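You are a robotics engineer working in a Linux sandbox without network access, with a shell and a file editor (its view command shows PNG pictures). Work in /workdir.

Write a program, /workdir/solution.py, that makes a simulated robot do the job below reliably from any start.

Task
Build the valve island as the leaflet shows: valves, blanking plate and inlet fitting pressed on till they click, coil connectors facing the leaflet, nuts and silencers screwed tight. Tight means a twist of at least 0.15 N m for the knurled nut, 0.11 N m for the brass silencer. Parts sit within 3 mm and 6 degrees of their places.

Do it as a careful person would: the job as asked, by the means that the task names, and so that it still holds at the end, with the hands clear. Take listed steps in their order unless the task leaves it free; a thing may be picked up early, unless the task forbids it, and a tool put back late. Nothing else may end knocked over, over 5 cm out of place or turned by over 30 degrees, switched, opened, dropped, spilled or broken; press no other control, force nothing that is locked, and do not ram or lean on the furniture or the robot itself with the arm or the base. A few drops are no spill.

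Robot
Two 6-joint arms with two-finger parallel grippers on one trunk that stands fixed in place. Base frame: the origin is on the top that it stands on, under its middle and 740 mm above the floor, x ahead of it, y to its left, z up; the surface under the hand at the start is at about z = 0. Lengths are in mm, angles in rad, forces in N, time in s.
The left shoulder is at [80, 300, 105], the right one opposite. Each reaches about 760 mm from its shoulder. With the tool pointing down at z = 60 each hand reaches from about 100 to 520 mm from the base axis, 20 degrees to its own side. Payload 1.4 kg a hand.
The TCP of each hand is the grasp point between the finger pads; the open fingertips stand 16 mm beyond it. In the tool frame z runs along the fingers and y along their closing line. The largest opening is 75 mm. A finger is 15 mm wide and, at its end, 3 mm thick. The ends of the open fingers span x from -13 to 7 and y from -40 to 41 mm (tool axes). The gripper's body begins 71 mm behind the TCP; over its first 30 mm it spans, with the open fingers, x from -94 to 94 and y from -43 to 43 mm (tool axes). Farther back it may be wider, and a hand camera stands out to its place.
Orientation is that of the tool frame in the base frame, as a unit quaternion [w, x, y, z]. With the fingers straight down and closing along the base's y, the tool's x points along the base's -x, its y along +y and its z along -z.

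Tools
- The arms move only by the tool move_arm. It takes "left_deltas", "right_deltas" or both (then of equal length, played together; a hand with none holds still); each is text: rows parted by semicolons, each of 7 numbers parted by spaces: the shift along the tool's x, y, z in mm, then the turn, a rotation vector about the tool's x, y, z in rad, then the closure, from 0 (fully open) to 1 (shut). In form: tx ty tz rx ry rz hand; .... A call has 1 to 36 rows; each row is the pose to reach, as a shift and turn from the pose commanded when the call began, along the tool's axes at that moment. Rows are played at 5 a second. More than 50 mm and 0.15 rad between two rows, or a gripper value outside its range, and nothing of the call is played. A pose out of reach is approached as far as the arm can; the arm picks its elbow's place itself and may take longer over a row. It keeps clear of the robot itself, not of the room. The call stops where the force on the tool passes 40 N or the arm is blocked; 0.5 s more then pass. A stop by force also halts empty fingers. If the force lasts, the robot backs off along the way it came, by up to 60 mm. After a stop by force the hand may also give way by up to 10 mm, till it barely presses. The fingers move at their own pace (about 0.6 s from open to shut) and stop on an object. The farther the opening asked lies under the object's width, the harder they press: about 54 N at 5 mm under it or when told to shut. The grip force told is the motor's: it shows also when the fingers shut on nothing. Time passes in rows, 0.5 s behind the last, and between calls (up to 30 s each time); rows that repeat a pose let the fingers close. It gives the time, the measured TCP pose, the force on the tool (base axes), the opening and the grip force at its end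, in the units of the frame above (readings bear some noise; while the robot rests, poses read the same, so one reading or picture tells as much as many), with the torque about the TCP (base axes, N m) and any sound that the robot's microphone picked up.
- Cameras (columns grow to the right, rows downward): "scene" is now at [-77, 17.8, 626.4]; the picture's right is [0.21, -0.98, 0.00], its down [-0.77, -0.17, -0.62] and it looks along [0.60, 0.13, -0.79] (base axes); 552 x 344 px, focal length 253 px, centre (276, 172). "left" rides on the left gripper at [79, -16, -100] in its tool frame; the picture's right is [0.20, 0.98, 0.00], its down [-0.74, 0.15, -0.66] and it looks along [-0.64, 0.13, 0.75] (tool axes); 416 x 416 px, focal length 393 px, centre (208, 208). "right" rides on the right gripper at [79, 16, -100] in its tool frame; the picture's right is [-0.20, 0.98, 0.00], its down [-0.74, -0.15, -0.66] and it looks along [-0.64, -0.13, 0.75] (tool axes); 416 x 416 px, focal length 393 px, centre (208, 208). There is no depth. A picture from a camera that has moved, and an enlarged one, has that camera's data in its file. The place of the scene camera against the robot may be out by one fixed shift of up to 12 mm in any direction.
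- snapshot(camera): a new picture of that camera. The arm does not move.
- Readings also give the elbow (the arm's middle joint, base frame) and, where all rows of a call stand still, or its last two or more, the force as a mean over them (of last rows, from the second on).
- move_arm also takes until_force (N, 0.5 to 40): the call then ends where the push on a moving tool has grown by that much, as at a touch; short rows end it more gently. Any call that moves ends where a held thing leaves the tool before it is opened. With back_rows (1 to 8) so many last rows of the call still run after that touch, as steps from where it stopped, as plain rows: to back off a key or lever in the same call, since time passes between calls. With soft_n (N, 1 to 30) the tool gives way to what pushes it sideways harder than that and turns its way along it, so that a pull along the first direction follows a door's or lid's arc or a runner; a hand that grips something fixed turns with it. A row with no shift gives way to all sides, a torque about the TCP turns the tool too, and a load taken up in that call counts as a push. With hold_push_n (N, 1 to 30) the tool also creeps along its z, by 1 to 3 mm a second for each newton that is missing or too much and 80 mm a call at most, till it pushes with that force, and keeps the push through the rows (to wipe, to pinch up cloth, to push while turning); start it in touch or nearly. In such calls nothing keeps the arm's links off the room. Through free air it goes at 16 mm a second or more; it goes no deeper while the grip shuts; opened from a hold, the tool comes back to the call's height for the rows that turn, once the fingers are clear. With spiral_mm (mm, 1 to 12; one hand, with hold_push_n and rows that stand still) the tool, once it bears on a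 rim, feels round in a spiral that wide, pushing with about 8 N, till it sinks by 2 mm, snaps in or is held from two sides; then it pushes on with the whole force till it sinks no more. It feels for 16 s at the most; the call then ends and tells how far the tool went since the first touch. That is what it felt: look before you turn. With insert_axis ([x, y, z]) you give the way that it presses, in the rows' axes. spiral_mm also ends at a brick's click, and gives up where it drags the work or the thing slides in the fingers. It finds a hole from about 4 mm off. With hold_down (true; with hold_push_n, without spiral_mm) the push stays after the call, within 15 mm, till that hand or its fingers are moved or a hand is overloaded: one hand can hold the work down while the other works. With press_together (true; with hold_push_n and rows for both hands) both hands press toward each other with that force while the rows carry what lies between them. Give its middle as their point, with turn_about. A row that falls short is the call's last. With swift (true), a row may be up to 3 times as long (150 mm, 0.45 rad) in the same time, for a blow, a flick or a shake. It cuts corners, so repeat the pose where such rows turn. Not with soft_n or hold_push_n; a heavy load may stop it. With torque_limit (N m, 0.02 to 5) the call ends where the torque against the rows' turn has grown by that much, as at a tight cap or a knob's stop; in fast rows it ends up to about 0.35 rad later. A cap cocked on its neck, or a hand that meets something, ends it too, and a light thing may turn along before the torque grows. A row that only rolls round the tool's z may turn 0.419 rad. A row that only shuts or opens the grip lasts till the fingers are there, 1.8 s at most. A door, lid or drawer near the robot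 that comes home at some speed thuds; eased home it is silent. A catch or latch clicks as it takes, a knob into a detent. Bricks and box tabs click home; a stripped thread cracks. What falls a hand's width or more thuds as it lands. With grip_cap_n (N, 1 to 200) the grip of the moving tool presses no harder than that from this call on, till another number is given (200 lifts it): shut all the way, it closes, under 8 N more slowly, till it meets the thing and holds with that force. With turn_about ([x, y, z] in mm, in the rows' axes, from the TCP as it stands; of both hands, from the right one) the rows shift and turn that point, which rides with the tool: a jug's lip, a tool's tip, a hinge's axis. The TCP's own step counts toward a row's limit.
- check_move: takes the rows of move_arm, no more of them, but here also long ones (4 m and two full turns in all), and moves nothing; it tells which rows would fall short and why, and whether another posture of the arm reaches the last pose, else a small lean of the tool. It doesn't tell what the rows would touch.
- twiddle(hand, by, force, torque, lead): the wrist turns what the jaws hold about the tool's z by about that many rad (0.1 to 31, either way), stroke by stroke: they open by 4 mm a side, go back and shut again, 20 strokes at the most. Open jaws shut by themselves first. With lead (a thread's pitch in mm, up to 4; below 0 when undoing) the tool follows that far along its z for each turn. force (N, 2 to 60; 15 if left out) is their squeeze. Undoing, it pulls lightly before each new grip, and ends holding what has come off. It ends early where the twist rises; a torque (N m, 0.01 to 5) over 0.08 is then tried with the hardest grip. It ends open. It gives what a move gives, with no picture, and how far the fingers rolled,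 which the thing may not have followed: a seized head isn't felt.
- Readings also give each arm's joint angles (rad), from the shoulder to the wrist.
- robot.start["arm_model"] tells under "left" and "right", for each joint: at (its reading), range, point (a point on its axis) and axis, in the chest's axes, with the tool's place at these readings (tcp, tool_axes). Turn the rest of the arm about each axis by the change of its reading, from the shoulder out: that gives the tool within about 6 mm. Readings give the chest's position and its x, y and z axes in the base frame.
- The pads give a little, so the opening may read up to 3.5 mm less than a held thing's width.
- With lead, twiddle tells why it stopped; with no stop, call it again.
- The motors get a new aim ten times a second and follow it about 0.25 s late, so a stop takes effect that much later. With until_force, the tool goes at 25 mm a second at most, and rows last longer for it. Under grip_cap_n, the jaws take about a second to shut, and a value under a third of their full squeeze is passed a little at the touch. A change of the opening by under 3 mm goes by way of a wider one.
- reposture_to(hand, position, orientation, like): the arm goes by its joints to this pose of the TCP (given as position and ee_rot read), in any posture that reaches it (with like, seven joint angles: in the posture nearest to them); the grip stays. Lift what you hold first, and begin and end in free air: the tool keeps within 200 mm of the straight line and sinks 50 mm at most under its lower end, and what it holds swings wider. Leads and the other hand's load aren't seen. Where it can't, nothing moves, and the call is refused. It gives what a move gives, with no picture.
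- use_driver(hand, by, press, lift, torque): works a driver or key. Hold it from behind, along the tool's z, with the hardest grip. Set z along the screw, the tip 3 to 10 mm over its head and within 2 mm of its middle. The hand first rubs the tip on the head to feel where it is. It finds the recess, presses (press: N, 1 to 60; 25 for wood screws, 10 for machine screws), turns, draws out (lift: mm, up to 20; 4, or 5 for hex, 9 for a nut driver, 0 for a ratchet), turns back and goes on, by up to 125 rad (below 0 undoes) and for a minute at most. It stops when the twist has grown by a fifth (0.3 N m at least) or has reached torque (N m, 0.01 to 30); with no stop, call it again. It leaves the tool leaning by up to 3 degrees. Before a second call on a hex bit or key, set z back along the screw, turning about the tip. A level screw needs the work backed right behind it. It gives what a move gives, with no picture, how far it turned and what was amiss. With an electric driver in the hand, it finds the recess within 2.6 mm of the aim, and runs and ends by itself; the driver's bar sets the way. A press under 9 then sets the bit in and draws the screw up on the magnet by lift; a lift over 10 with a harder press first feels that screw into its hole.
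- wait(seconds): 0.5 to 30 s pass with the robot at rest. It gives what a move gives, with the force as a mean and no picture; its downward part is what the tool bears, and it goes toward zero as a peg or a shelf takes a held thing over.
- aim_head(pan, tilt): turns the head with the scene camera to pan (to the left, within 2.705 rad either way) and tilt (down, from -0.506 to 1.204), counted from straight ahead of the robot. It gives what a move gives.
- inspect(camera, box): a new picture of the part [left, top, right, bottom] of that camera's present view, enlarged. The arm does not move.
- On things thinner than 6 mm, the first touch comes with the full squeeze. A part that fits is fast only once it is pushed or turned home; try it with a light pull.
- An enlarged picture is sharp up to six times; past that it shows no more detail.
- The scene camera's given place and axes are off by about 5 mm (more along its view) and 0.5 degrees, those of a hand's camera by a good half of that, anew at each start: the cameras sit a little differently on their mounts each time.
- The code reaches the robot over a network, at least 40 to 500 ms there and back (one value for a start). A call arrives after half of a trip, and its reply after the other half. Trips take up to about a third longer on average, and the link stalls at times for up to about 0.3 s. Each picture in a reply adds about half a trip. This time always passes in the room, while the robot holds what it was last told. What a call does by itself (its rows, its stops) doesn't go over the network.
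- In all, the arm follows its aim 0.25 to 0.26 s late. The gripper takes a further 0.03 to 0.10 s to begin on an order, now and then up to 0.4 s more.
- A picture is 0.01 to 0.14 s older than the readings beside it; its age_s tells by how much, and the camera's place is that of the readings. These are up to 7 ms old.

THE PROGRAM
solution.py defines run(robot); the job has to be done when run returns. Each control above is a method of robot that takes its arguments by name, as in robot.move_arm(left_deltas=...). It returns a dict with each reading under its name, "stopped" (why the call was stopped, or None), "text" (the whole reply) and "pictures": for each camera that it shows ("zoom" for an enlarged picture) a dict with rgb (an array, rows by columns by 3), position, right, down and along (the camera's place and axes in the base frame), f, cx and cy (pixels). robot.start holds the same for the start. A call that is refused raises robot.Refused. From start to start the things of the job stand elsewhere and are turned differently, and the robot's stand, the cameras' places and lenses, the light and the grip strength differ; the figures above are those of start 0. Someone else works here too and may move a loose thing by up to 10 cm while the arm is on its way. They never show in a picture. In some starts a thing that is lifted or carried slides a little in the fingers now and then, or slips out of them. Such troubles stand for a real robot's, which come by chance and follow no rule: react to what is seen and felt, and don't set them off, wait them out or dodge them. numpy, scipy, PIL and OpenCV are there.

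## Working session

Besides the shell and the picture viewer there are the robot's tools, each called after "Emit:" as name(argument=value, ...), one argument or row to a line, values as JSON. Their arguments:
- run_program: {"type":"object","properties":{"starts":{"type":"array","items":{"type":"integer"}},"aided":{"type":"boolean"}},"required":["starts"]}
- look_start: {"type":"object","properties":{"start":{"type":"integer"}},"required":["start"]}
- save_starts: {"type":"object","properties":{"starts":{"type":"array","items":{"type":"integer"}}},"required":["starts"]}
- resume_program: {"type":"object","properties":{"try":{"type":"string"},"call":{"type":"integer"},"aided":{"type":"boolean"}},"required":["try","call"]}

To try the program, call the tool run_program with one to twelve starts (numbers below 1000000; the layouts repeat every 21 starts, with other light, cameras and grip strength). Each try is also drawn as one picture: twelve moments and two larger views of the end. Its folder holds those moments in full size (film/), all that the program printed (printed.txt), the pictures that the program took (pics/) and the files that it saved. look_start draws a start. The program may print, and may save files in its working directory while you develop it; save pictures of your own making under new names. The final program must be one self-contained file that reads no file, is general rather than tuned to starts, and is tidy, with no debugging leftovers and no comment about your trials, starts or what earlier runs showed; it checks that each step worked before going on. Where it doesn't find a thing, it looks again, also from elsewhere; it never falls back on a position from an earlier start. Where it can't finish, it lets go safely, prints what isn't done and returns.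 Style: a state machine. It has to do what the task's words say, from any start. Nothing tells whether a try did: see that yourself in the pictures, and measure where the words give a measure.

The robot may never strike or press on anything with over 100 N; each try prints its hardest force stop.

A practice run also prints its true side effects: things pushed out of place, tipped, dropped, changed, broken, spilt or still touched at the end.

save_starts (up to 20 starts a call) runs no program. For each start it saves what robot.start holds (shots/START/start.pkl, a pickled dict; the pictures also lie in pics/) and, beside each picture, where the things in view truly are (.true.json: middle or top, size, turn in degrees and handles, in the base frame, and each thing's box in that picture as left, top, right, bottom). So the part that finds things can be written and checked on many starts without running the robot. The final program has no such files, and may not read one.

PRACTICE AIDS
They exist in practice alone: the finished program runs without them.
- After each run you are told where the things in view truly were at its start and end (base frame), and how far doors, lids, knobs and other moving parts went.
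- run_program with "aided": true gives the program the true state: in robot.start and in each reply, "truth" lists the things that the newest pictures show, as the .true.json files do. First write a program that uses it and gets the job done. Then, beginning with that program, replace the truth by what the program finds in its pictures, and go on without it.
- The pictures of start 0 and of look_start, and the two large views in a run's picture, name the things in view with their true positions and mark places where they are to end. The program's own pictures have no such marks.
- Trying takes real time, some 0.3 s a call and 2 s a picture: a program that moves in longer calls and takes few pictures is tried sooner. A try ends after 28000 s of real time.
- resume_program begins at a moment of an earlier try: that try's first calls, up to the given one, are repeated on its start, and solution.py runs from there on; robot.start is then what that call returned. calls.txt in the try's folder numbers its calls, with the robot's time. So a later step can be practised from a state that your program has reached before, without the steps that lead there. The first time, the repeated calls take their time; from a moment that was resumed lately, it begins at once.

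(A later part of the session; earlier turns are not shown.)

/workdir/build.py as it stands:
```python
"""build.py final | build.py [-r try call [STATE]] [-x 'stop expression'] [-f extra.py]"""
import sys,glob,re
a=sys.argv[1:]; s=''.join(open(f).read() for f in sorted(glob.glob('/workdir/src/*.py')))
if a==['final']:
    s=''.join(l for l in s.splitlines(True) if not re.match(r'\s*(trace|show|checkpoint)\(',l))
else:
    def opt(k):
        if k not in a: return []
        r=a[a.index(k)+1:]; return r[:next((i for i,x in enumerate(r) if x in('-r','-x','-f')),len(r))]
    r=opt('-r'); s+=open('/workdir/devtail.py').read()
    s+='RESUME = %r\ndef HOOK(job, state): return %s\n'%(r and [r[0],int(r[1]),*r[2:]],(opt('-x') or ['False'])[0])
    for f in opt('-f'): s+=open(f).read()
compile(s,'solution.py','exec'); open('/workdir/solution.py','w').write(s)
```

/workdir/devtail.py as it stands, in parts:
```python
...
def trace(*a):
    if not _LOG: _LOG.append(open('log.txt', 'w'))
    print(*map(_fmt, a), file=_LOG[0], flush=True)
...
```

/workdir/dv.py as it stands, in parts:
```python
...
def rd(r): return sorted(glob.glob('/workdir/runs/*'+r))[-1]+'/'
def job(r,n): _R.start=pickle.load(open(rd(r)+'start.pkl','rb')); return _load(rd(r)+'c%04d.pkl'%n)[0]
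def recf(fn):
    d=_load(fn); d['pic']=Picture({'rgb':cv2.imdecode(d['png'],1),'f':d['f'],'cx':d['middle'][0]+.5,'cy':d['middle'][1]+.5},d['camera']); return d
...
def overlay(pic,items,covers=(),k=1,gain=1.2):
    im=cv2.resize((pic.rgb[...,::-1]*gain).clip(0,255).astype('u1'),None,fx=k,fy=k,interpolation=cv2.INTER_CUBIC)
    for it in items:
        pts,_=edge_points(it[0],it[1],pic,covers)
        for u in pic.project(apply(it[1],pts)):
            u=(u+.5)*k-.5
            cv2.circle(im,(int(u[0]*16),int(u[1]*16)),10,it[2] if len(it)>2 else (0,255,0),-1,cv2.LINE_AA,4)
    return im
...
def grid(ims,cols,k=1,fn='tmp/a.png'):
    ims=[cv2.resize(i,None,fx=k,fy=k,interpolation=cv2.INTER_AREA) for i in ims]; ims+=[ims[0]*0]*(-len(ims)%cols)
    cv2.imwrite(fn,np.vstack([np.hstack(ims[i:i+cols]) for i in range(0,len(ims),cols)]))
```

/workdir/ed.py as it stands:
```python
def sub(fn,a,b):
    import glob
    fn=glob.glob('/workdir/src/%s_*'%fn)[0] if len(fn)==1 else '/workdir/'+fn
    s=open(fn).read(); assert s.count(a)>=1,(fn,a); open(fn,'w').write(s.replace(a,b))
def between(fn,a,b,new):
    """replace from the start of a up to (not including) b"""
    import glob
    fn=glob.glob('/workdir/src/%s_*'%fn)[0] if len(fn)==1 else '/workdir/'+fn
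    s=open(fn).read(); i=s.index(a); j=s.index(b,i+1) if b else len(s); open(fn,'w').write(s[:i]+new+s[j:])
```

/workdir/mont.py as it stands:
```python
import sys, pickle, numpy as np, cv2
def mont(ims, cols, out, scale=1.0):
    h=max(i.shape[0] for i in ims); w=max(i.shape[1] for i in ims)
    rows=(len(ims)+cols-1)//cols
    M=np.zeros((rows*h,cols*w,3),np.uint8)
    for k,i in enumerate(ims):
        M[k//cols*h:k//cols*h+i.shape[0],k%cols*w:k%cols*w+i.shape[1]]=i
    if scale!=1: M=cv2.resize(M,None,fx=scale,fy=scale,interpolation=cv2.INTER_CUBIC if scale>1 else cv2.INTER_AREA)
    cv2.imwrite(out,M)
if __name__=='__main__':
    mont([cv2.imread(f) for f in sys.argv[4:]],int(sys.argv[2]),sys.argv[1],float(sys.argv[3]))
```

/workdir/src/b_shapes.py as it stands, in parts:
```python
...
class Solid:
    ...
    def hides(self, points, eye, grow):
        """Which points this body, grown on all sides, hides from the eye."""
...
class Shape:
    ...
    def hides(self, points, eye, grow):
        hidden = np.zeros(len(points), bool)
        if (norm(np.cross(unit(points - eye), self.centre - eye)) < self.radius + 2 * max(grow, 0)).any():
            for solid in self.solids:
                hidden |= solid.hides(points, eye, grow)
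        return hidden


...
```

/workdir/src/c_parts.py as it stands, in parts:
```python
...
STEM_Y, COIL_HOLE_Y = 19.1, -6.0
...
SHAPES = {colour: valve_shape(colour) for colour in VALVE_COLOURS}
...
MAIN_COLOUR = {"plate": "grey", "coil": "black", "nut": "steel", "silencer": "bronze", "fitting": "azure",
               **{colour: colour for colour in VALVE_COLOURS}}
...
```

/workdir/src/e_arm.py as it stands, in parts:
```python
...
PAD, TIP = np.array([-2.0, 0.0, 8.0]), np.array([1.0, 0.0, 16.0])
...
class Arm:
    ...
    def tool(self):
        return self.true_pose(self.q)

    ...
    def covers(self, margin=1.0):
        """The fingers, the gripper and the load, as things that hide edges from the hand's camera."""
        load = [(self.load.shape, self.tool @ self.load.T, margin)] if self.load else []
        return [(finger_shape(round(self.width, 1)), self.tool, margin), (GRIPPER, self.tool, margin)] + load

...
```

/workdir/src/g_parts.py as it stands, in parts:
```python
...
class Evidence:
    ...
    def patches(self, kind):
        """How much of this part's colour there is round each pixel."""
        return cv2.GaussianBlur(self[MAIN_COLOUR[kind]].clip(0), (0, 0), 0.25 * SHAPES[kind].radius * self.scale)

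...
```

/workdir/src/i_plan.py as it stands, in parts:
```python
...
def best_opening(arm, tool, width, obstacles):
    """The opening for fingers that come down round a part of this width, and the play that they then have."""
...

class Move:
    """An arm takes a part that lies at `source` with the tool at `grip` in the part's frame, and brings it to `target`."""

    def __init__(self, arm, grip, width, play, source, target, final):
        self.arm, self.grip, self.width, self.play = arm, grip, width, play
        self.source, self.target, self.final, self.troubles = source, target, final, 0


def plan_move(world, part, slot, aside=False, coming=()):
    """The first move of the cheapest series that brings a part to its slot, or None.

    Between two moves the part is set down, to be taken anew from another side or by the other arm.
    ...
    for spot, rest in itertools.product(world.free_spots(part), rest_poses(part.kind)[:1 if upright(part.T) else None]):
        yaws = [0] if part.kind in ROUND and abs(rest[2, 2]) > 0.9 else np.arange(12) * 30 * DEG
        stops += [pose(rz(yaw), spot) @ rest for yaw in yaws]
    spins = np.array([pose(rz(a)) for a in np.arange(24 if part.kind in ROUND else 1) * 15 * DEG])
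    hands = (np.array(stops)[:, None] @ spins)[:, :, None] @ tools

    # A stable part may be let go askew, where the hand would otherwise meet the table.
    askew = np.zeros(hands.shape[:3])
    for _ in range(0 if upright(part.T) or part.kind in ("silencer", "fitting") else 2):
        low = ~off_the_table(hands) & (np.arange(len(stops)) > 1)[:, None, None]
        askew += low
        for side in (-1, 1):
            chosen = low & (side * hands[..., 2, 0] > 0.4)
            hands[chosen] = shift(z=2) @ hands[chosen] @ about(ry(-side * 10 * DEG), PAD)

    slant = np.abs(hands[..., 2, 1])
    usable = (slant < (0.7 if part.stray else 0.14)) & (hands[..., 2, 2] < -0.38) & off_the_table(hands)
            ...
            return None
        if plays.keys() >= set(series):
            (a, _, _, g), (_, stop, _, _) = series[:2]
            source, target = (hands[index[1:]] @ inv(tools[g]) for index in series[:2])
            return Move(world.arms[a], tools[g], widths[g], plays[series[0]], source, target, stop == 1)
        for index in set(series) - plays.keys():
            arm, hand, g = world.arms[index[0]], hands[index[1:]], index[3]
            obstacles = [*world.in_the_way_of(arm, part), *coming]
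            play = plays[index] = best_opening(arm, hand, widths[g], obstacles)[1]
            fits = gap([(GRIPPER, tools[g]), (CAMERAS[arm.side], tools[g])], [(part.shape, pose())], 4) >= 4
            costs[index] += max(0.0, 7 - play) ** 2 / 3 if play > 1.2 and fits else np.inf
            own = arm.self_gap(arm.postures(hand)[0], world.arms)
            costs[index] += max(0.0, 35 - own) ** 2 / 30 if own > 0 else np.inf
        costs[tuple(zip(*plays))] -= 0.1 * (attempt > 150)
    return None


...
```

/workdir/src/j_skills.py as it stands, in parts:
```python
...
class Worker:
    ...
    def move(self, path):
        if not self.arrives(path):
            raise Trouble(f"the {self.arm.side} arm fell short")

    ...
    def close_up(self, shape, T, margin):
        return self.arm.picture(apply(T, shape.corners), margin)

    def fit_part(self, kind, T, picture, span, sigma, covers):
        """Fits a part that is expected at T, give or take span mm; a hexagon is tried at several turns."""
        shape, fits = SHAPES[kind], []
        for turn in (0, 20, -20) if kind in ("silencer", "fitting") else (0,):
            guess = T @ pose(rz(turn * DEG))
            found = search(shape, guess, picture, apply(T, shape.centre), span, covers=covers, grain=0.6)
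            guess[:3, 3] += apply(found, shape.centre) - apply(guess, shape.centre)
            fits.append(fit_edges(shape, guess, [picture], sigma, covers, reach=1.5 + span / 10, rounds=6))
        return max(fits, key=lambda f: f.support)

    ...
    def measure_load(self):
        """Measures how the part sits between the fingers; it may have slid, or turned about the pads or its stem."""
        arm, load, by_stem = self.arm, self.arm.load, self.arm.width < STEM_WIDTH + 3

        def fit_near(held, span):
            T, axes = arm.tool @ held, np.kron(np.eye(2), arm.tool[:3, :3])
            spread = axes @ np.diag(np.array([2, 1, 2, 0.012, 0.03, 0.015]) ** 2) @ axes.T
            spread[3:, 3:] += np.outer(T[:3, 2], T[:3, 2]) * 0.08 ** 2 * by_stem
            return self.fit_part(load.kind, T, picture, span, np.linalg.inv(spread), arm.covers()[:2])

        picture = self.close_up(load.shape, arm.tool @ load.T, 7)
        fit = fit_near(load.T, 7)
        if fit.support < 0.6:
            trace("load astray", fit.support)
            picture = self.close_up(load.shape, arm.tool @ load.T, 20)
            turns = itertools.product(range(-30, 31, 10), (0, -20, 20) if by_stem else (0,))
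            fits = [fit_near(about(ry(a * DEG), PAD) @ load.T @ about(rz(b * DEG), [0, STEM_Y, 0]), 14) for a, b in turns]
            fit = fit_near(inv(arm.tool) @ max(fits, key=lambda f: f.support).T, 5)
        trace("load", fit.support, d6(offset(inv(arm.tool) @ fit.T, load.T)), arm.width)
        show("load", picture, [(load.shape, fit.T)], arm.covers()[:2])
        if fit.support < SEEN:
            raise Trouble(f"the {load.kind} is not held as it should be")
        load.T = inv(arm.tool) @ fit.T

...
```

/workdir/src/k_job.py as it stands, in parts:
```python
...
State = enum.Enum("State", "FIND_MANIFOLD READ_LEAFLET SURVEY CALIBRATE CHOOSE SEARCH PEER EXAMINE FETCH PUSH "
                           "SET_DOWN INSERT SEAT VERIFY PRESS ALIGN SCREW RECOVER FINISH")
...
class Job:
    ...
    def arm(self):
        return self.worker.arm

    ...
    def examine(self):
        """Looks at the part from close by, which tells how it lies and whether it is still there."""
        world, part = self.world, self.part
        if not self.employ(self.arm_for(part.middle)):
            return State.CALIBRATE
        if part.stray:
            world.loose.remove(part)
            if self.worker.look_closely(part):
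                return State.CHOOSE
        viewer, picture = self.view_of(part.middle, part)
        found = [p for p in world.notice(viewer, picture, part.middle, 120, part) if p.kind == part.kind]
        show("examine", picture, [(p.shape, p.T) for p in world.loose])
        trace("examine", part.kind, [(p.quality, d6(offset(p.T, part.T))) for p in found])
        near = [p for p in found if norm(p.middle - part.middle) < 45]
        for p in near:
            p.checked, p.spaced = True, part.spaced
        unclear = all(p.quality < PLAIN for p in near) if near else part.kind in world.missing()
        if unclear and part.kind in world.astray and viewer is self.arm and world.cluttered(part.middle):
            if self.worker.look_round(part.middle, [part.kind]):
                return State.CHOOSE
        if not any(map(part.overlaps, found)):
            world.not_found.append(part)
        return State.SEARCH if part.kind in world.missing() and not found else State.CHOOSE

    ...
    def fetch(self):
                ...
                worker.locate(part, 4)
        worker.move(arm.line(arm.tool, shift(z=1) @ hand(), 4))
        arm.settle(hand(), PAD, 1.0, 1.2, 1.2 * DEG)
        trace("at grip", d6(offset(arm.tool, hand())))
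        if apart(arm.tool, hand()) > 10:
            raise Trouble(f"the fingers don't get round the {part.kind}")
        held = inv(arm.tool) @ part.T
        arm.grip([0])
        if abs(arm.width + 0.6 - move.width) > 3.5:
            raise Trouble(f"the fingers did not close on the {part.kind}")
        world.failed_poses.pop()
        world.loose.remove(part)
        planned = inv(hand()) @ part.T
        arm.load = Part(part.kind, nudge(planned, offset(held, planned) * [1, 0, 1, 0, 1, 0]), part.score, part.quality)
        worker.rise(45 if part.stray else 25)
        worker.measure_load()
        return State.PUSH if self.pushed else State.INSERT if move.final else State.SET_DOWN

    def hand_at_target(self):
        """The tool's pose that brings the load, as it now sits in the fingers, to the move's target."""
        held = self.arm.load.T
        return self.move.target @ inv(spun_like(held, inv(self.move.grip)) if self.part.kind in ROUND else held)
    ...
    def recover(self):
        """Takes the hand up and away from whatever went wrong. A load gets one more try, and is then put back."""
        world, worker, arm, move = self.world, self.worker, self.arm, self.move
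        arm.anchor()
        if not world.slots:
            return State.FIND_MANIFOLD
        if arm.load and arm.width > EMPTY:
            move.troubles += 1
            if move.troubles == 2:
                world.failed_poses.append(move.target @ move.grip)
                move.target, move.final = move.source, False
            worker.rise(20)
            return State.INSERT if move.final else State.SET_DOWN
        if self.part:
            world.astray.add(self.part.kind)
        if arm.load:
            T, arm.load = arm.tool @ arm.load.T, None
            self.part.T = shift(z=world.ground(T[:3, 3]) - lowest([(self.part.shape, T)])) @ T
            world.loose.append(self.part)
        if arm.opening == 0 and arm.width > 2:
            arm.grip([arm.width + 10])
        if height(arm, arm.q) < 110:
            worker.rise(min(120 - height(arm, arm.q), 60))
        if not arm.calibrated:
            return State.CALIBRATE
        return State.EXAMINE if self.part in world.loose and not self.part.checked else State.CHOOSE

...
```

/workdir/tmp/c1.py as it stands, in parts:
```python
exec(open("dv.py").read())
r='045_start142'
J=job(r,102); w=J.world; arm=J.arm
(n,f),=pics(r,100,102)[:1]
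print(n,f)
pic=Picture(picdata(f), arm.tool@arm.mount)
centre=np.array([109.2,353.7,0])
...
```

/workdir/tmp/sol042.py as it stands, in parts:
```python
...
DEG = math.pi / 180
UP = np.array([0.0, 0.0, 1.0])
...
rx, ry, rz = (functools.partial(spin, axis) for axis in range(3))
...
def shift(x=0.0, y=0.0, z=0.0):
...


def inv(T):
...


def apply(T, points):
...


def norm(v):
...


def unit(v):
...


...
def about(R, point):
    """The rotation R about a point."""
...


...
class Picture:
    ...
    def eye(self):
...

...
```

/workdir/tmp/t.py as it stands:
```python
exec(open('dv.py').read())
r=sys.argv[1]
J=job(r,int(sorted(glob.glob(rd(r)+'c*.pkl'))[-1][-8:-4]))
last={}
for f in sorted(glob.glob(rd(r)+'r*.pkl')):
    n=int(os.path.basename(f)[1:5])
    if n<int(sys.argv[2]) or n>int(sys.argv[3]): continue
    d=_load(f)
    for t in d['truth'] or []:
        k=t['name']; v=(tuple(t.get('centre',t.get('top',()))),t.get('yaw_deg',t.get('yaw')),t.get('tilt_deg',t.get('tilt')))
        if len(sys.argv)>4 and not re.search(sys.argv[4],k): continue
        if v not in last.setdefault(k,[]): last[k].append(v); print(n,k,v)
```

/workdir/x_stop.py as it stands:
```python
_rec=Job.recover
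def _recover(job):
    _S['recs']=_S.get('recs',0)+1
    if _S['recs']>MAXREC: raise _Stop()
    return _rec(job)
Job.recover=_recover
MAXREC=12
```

```bash
cd /workdir; cat > tmp/e.py <<'E'
from ed import *
sub('g','''        """How much of this part's colour there is round each pixel."""
        return cv2.GaussianBlur(self[MAIN_COLOUR[kind]].clip(0), (0, 0), 0.25 * SHAPES[kind].radius * self.scale)''',
'''        """How much of this part's colour there is round each pixel; a coil looks grey where it shines."""
        colour = np.maximum(self[MAIN_COLOUR[kind]], 0.7 * self["grey"] * (kind == "coil"))
        return cv2.GaussianBlur(colour.clip(0), (0, 0), 0.25 * SHAPES[kind].radius * self.scale)''')
sub('k','''        if abs(arm.width + 0.6 - move.width) > 3.5:''','''        if not -4 < arm.width - move.width < (5 if part.kind in HEXAGONAL else 3):''')
sub('j','''if kind in ("silencer", "fitting") else (0,):''','''if kind in HEXAGONAL else (0,):''')
sub('i','''or part.kind in ("silencer", "fitting") else 2):''','''or part.kind in HEXAGONAL else 2):''')
sub('i','''            play = plays[index] = best_opening(arm, hand, widths[g], obstacles)[1]
''','''            hidden = index[1] == 0 and hidden_share(part, apply(hand, arm.mount[:3, 3]) + 20 * UP, obstacles) > 0.75
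            play = plays[index] = min(best_opening(arm, hand, widths[g], obstacles)[1], 2 if hidden else np.inf)
''')
sub('i','''max(0.0, 7 - play) ** 2 / 3 if play''','''max(0.0, 7 - play) ** 2 / 3 + 25 * hidden if play''')
sub('i','''class Move:
''','''def hidden_share(part, eye, obstacles):
    """How much of a part the obstacles hide from the eye."""
    points = apply(part.T, part.shape.corners)
    return np.any([shape.hides(apply(inv(T), points), apply(inv(T), eye), -1) for shape, T, _ in obstacles], 0).mean()


class Move:
''')
E
./py tmp/e.py; grep -n '"silencer", "fitting"\|"fitting", "silencer"' src/*; sed -n 1,108p src/c_parts.py
```

```text
src/c_parts.py:49:ROUND = ("nut", "silencer", "fitting")
# ----------------------------------------------------------------------------------------------------------
# The things of the job. A part's frame lies in the middle of its underside.
# ----------------------------------------------------------------------------------------------------------

DECK = 40.0
STATIONS = -115.0 + 46.0 * np.arange(5)
EXHAUSTS, INLET = (-165.0, 165.0), 118.0
STEM_Y, COIL_HOLE_Y = 19.1, -6.0
VALVE_COLOURS = ("blue", "red", "green", "yellow")
PIN_HOLES = [(circle(r, 0.3, 0, y, 12)[::-1], "black") for y, r in ((-20, 4.3), (20, 3.1))]


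def manifold_shape():
    """Its x runs along it and its y toward the leaflet."""
    solids, marks = [box(-185, 185, -38, 38, 6, DECK, "steel")], []
    for x in STATIONS:
        marks.append((rectangle(x - 12.5, x + 12.5, -34, 34, DECK + 0.3), "black"))
        marks += [(circle(2.5, DECK + 0.3, x, y, 12), "steel") for y in (-9, 0, 9)]
        solids += [drum(r, DECK + 5, DECK + 7.2, "steel", x, y, r - 1.25, 12) for y, r in ((-20, 4), (20, 2.75))]
    for x in (*EXHAUSTS, INLET):
        marks += [(circle(5.25, DECK, x), "black"), (rectangle(x - 14, x + 14, -31.5, -22.5, DECK), "white")]
    return Shape(solids, marks)


def valve_shape(colour):
    return Shape([box(-12.9, 12.9, -35, 35, 0.4, 28, colour, 0.6), box(-12.9, 12.9, -34.5, 1.8, 28, 34, colour, 0.6),
                  drum(4.35, 28, 55.8, "chrome", y=STEM_Y, n=16), drum(3.85, 55.8, 64.2, "chrome", y=STEM_Y, n=16),
                  drum(3.85, 64.2, 66, "chrome", y=STEM_Y, top=3, n=16)],
                 [(rectangle(-11, 11, -31.1, -22.8, 34.1), "white"), (circle(2.85, 34.3, 0, -8, 12), "black"), *PIN_HOLES])


MANIFOLD = manifold_shape()
SHAPES = {colour: valve_shape(colour) for colour in VALVE_COLOURS}
SHAPES["plate"] = Shape([box(-12.9, 12.9, -35, 35, 0.4, 16, "grey", 0.6)],
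                        [(rectangle(-11, 11, -31.1, -22.8, 16.1), "white"), *PIN_HOLES])
SHAPES["coil"] = Shape([box(-12, 12, -22, 10, 0, 28, "black", 1), box(-8.5, 8.5, 10, 22, 4, 24, "orange", 1.5)],
                       [(circle(4.8, z, 0, COIL_HOLE_Y)[::way], "black") for z, way in ((28, 1), (0, -1))])
COLLAR = Shape([drum(8, 0, 4, "steel")], [(circle(5.2, 0)[::-1], "black")])
SHAPES["nut"] = Shape(COLLAR.solids + [drum(11.2, 4, 15.6, "steel")], COLLAR.marks + [(circle(5.2, 16), "black")])
SHAPES["silencer"] = Shape([drum(4.5, 0, 9.5, "brass"), hexagon(18.2, 9.5, 17.2, "brass"),
                            drum(8.45, 17.2, 40.9, "bronze", top=8), drum(8, 40.9, 43, "bronze", top=6.5)])
SHAPES["fitting"] = Shape([drum(4.8, 1.5, 14.6, "chrome"), hexagon(17.5, 14.6, 20.7, "chrome"),
                           drum(8.83, 20.7, 36.5, "azure"), drum(8.3, 36.9, 39.7, "azure")],
                          [(circle(3.9, 40), "black")])
MAIN_COLOUR = {"plate": "grey", "coil": "black", "nut": "steel", "silencer": "bronze", "fitting": "azure",
               **{colour: colour for colour in VALVE_COLOURS}}
COUNTS = {kind: {"coil": 4, "nut": 4, "silencer": 2}.get(kind, 1) for kind in SHAPES}
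WEIGHTS = {"plate": 0.7, "coil": 0.7, "silencer": 0.4, "fitting": 0.2, "nut": 0.2, **dict.fromkeys(VALVE_COLOURS, 1.3)}
ROUND = ("nut", "silencer", "fitting")

MANIFOLD_BASE, OUTLETS = Shape([box(-208, 208, -32, 32, 0, 9, "black")]), Shape([box(-135, 89, -53, -38, 12, 32, "blue")])
RACK = Shape([box(-75, 75, -16, 16, 0, 24, "steel")], [(circle(5.5, 24, x), "black") for x in (-45, 0, 45)])
SHEET, SHEET_SLOPE = Shape([box(-210, 210, 0, 298, -1, 0)]), 60 * DEG
EASEL = Shape([Solid(*([(x, y, z), (x, 195, z), (x, 195, 266), (x, 148, 266)] for x in (-210, 210)), colour)
               for y, z, colour in ((-2, 0, "white"), (20, 39, "any"))])
BACK_BOARD = Shape([box(-720, 720, 468, 500, 0, 600)])
POLE = Shape([drum(50, 0, 12, n=12), box(-33, 33, -33, 33, 12, 75),
              Solid(circle(20, 0, n=8), circle(18, 560, -150, n=8))])


@functools.lru_cache(maxsize=None)
def rest_poses(kind):
    """The ways in which a part can lie on the table with its middle over the origin; upright comes first."""
    ups = [(0, 0, 1), (1, 0, 0), (0, 0.51, -0.86) if kind in VALVE_COLOURS else (0, 1e-6, -1)]
    ups += [] if kind in ROUND else [(-1, 0, 0), (0, 1, 0), (0, -1, 0)]
    shape, turns = SHAPES[kind], [align(unit(np.array(up, float)), UP) for up in ups]
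    return [pose(R, np.r_[-(R @ shape.centre)[:2], 0 if R[2, 2] == 1 else -lowest([(shape, pose(R))])]) for R in turns]


def twins(kind):
    """The turns of a part after which it looks much the same; the first is none."""
    axes = {"plate": (0, 1, 2), "coil": (1,), "nut": (0,)}.get(kind, ())
    centre = 9.8 * UP if kind == "nut" else SHAPES[kind].centre
    return [pose()] + [about(rot(math.pi * np.eye(3)[axis]), centre) for axis in axes]


def finger_shape(width):
    """The fingers at this opening, in the tool's frame; the two tips come first."""
    def ring(side, z, inner, outer):
        return [(x, side * (width / 2 + y), z) for x, y in (*inner, *outer)]

    tips, roots = [], []
    for side in (-1, 1):
        end = ring(side, 16, [(-4, -0.1), (7, -0.1)], [(5, 3.6), (-4, 3.6)])
        pad = ring(side, -11, [(-30.8, 0.5), (7, 0.5)], [(7, 7.7), (-22, 7.7)])
        root = ring(side, -60, [(-75, 0.5), (7, 0.5)], [(7, 26), (-65, 26)])
        tips.append(Solid(end, pad))
        roots.append(Solid(pad, root))
    return Shape(tips + roots)


def fingertip_outline(width):
    """The fingertips against the background, as the hand's camera sees them."""
    corners = [(7, 7.3, -11), (5.5, 3.3, 15.6), (5.5, 2, 16.4), (6.3, 0, 15.8), (-4, -0.1, 16), (-30.8, 0.5, -11)]
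    return Outline([[(x, side * (width / 2 + y), z) for x, y, z in corners] for side in (-1, 1)])


GRIPPER = Shape([box(-99, 8, -43, 43, -92, -58), drum(32, -200, -92, x=-44, n=8)])
CAMERAS = {side: Shape([box(-13, 13, -14, 14, -15, 15).moved(pose(ry(-40 * DEG), (90, y, -115))),
                        Solid(rectangle(-17, -13, -12, 12, -136), rectangle(78, 88, y - 10, y + 10, -112))])
           for side, y in (("left", -18), ("right", 18))}
FOOT = Shape([box(-36, 36, -100, 100, 0, 8), drum(40, 8, 60, n=12), drum(58, 60, 140, n=12)])
LINKS = [Shape([box(-36, 36, -38, 38, -36, 264)]),
         Shape([box(-98, 45, -50, 50, -45, 90), box(-92, -28, -33, 33, 90, 278)]),
         Shape([box(-72, 34, -42, 42, -34, 108)])]
```

```bash
cd /workdir; cat > tmp/e.py <<'E'
from ed import *
sub('c','''ROUND = ("nut", "silencer", "fitting")''','''HEXAGONAL = ("silencer", "fitting")
ROUND = ("nut", *HEXAGONAL)''')
sub('j','''        if fit.support < 0.6:
            trace("load astray", fit.support)
            picture = self.close_up(load.shape, arm.tool @ load.T, 20)
            turns = itertools.product(range(-30, 31, 10), (0, -20, 20) if by_stem else (0,))
            fits = [fit_near(about(ry(a * DEG), PAD) @ load.T @ about(rz(b * DEG), [0, STEM_Y, 0]), 14) for a, b in turns]
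''','''        if fit.support < 0.63:
            trace("load astray", fit.support)
            picture = self.close_up(load.shape, shift(z=-6) @ arm.tool @ load.T, 24)
            down = -unit(arm.tool[2, :3] * [1, 0, 1])
            slips = itertools.product((0, 16), range(-30, 31, 10), (0, -20, 20) if by_stem else (0,))
            fits = [fit_near(shift(*slide * down) @ about(ry(a * DEG), PAD) @ load.T @ about(rz(b * DEG), [0, STEM_Y, 0]), 14)
                    for slide, a, b in slips]
''')
E
./py tmp/e.py; ./py tmp/c1.py | tail -6;  ./lf 045_start142 245 330 '^(sight|swaying)' | cut -c1-700 | head -8; ls runs/045_start142 | grep -E "^[rc]0(25|26|27)"; ./py tmp/t.py 045_start142 240 300 silencer | cut -c1-160 | tail -12
```

```text
[[136.48 339.85  19.6 ]
 [ 85.48 312.67  19.6 ]
 [-33.32 373.79  19.6 ]]
0.8651685393258427 409.1799184177698 0.2348656033967468 0.9999999633193728
0.8888888888888888 316.23528798421216 0.1816791600627431 -0.9999999596252903
{'plate': 'grey', 'coil': 'black', 'nut': 'steel', 'silencer': 'bronze', 'fitting': 'azure', 'blue': 'blue', 'red': 'red', 'green': 'green', 'yellow': 'yellow'}
== 251 t499 RECOVER silencer
 253 t504 INSERT silencer;sight 0.98 342 [0.1 0.6 -0.1 0.3 -0.3 -0.1];load astray 0.51;load 0.55 [2.5 -2.2 3.3 5.4 -10.0 -19.5] 14.50;island 0.98 345 [-0.5 -0.4 -0.6 -0.1 0.1 0.1];settled False [-4.6 -1.5 13.5 -0.9 0.8 0.5];load 0.60 [-0.7 0.6 0.9 -7.1 0.3 18.0] 14.50;island 0.90 303 [-0.8 -0.1 -0.3 0.0 0.2 -0.2];settled False [-3.8 -2.1 14.1 -0.8 1.0 0.6];dipped -17.24 [-5.0 -4.7 24.8 1.0 7.6 0.0];dipped -19.88;load astray 0.53;load 0.72 [-15.6 -0.7 -8.0 10.3 -19.5 -16.8] 14.60;island 0.65 43 [-1.5 0.6 0.6 0.1 -0.1 -0.3];settled False [-9.0 0.1 10.2 0.8 3.2 0.1];load 0.83 [-1.4 0.3 0.7 0.0 -1.2 0.0] 14.60;island 0.92 90 [-1.6 0.7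 0.6 0.0 0 0];settled False [-8.1 -1.1 10.1 0.5 2.3 0.5];dippe
c0251.pkl
c0253.pkl
r0251_load.pkl
r0257_sight.pkl
r0259_load.pkl
r0260_island.pkl
r0273_load.pkl
r0274_island.pkl
241 brass silencer ((505.0, 508.0, 22.0), -131.0, 0)
251 brass silencer ((506.0, 508.0, 22.0), -124.0, 3)
257 brass silencer ((159.0, 175.0, 61.0), -34.0, 3)
273 brass silencer ((160.0, 173.0, 61.0), -34.0, 8)
291 brass silencer ((147.0, 171.0, 61.0), -34.0, 27)
292 brass silencer ((147.0, 172.0, 61.0), -34.0, 27)
```

```bash
cd /workdir; cat > tmp/c2.py <<'E'
exec(open("dv.py").read())
import time
r='045_start142'
ims=[]
for n in (251,259):
    J=job(r,253); w=J.world; arm=J.arm; W=J.worker
    d=recf(rd(r)+'r%04d_load.pkl'%n)
    type(arm).tool=property(lambda s: d['tool']); arm.width=d['width']
    W.close_up=lambda *a: d['pic']
    t=time.time()
    try: W.measure_load()
    except Trouble as e: print(e)
    print(time.time()-t)
    ims.append(overlay(d['pic'],[(arm.load.shape,arm.tool@arm.load.T)],arm.covers()[:2]))
grid(ims,2)
E
./py tmp/c2.py
```

```text
load astray 0.42
load 0.80 [-3.8 1.9 21.6 -2.3 0.4 -0.9] 14.50
0.9093914031982422
load astray 0.45
load 0.68 [-3.6 1.7 21.7 -1.9 0.6 -1.8] 14.50
0.8837945461273193
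```

View /workdir/tmp/a.png

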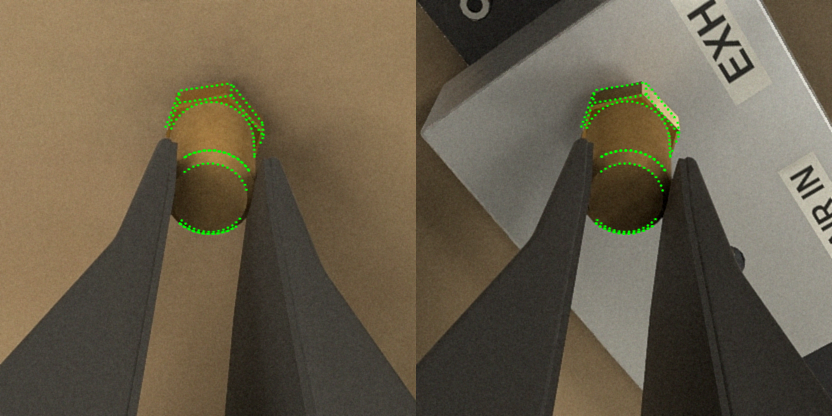

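```bash
cd /workdir; cat > tmp/e.py <<'E'
from ed import *
sub('k','''        world.failed_poses.pop()
        world.loose.remove(part)''','''        world.loose.remove(part)''')
sub('k','''        worker.measure_load()
        return State.PUSH if self.pushed''','''        worker.measure_load()
        if part.stray or norm(arm.load.middle - apply(planned, part.shape.centre)) < 13:
            world.failed_poses.pop()
        else:
            move.call_off()
        return State.PUSH if self.pushed''')
sub('k','''                move.target, move.final = move.source, False
''','''                move.call_off()
''')
sub('i','''        self.source, self.target, self.final, self.troubles = source, target, final, 0
''','''        self.source, self.target, self.final, self.troubles = source, target, final, 0

    def call_off(self):
        """The part is to go back to where it lay."""
        self.target, self.final = self.source, False
''')
E
./py tmp/e.py; grep -h "FETCH" runs/04[2-5]_*/log.txt >/dev/null; for r in runs/04[2-5]_start*; do ./lf $(basename $r) 0 9999 | grep FETCH | grep -o "load [0-9.]* \[[^]]*\]" ; done | tr -d '[]' | awk '{d=sqrt($3*$3+$4*$4+$5*$5); n++; if(d>8) print $0} END{print n}' | head -30; (TO=300 ./dall 18 1 2 6 19 16)
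```

```text
load 0.44 -10.9 -0.8 -12.7 0.2 15.3 -0.4
load 0.46 10.3 0.5 11.8 0.5 16.6 0.5
load 0.63 3.9 -1.2 10.9 0.3 -6.6 -0.4
load 0.43 -8.7 -0.3 -2.3 0.8 -18.9 0.3
load 0.60 -7.9 -0.2 -2.1 0.3 -18.1 -0.8
load 0.80 2.9 -0.2 13.0 0.7 0.5 0.6
741
1 25s done 16 moves 26 PUSH:red@711/t64/200r
2 38s done 16 moves 25 nut-10(3)> PUSH:coi@438/t8/104 coi20w> yel0s CAL bluO0
6 66s done 16 moves 21 coi0(3)> coi-30<12>>
16 53s done 16 moves 20 PUSH:coi@91/t24/160r [97] yel0s nut-30<6>
18 27s done 16 moves 27 PUSH:coi@655/t52/144r PUSH:coi@696/t56/184r CAL coi20w>
19 43s done 16 moves 23 CAL nutO40(3)> PUSH:coi@553/t20/48r PUSH:coi@691/t56/200r PUSH:nut@701/t56/200r pla30<12>> yel15s nut40(3)awk: fatal: cannot open file `runs/043_start138/log.txt' for reading: No such file or directory
```

```bash
cd /workdir; cp -r src bak/src_046; python3 build.py -x '_S["t"]>4200' -f x_stop.py
```

```text
(no output)
```

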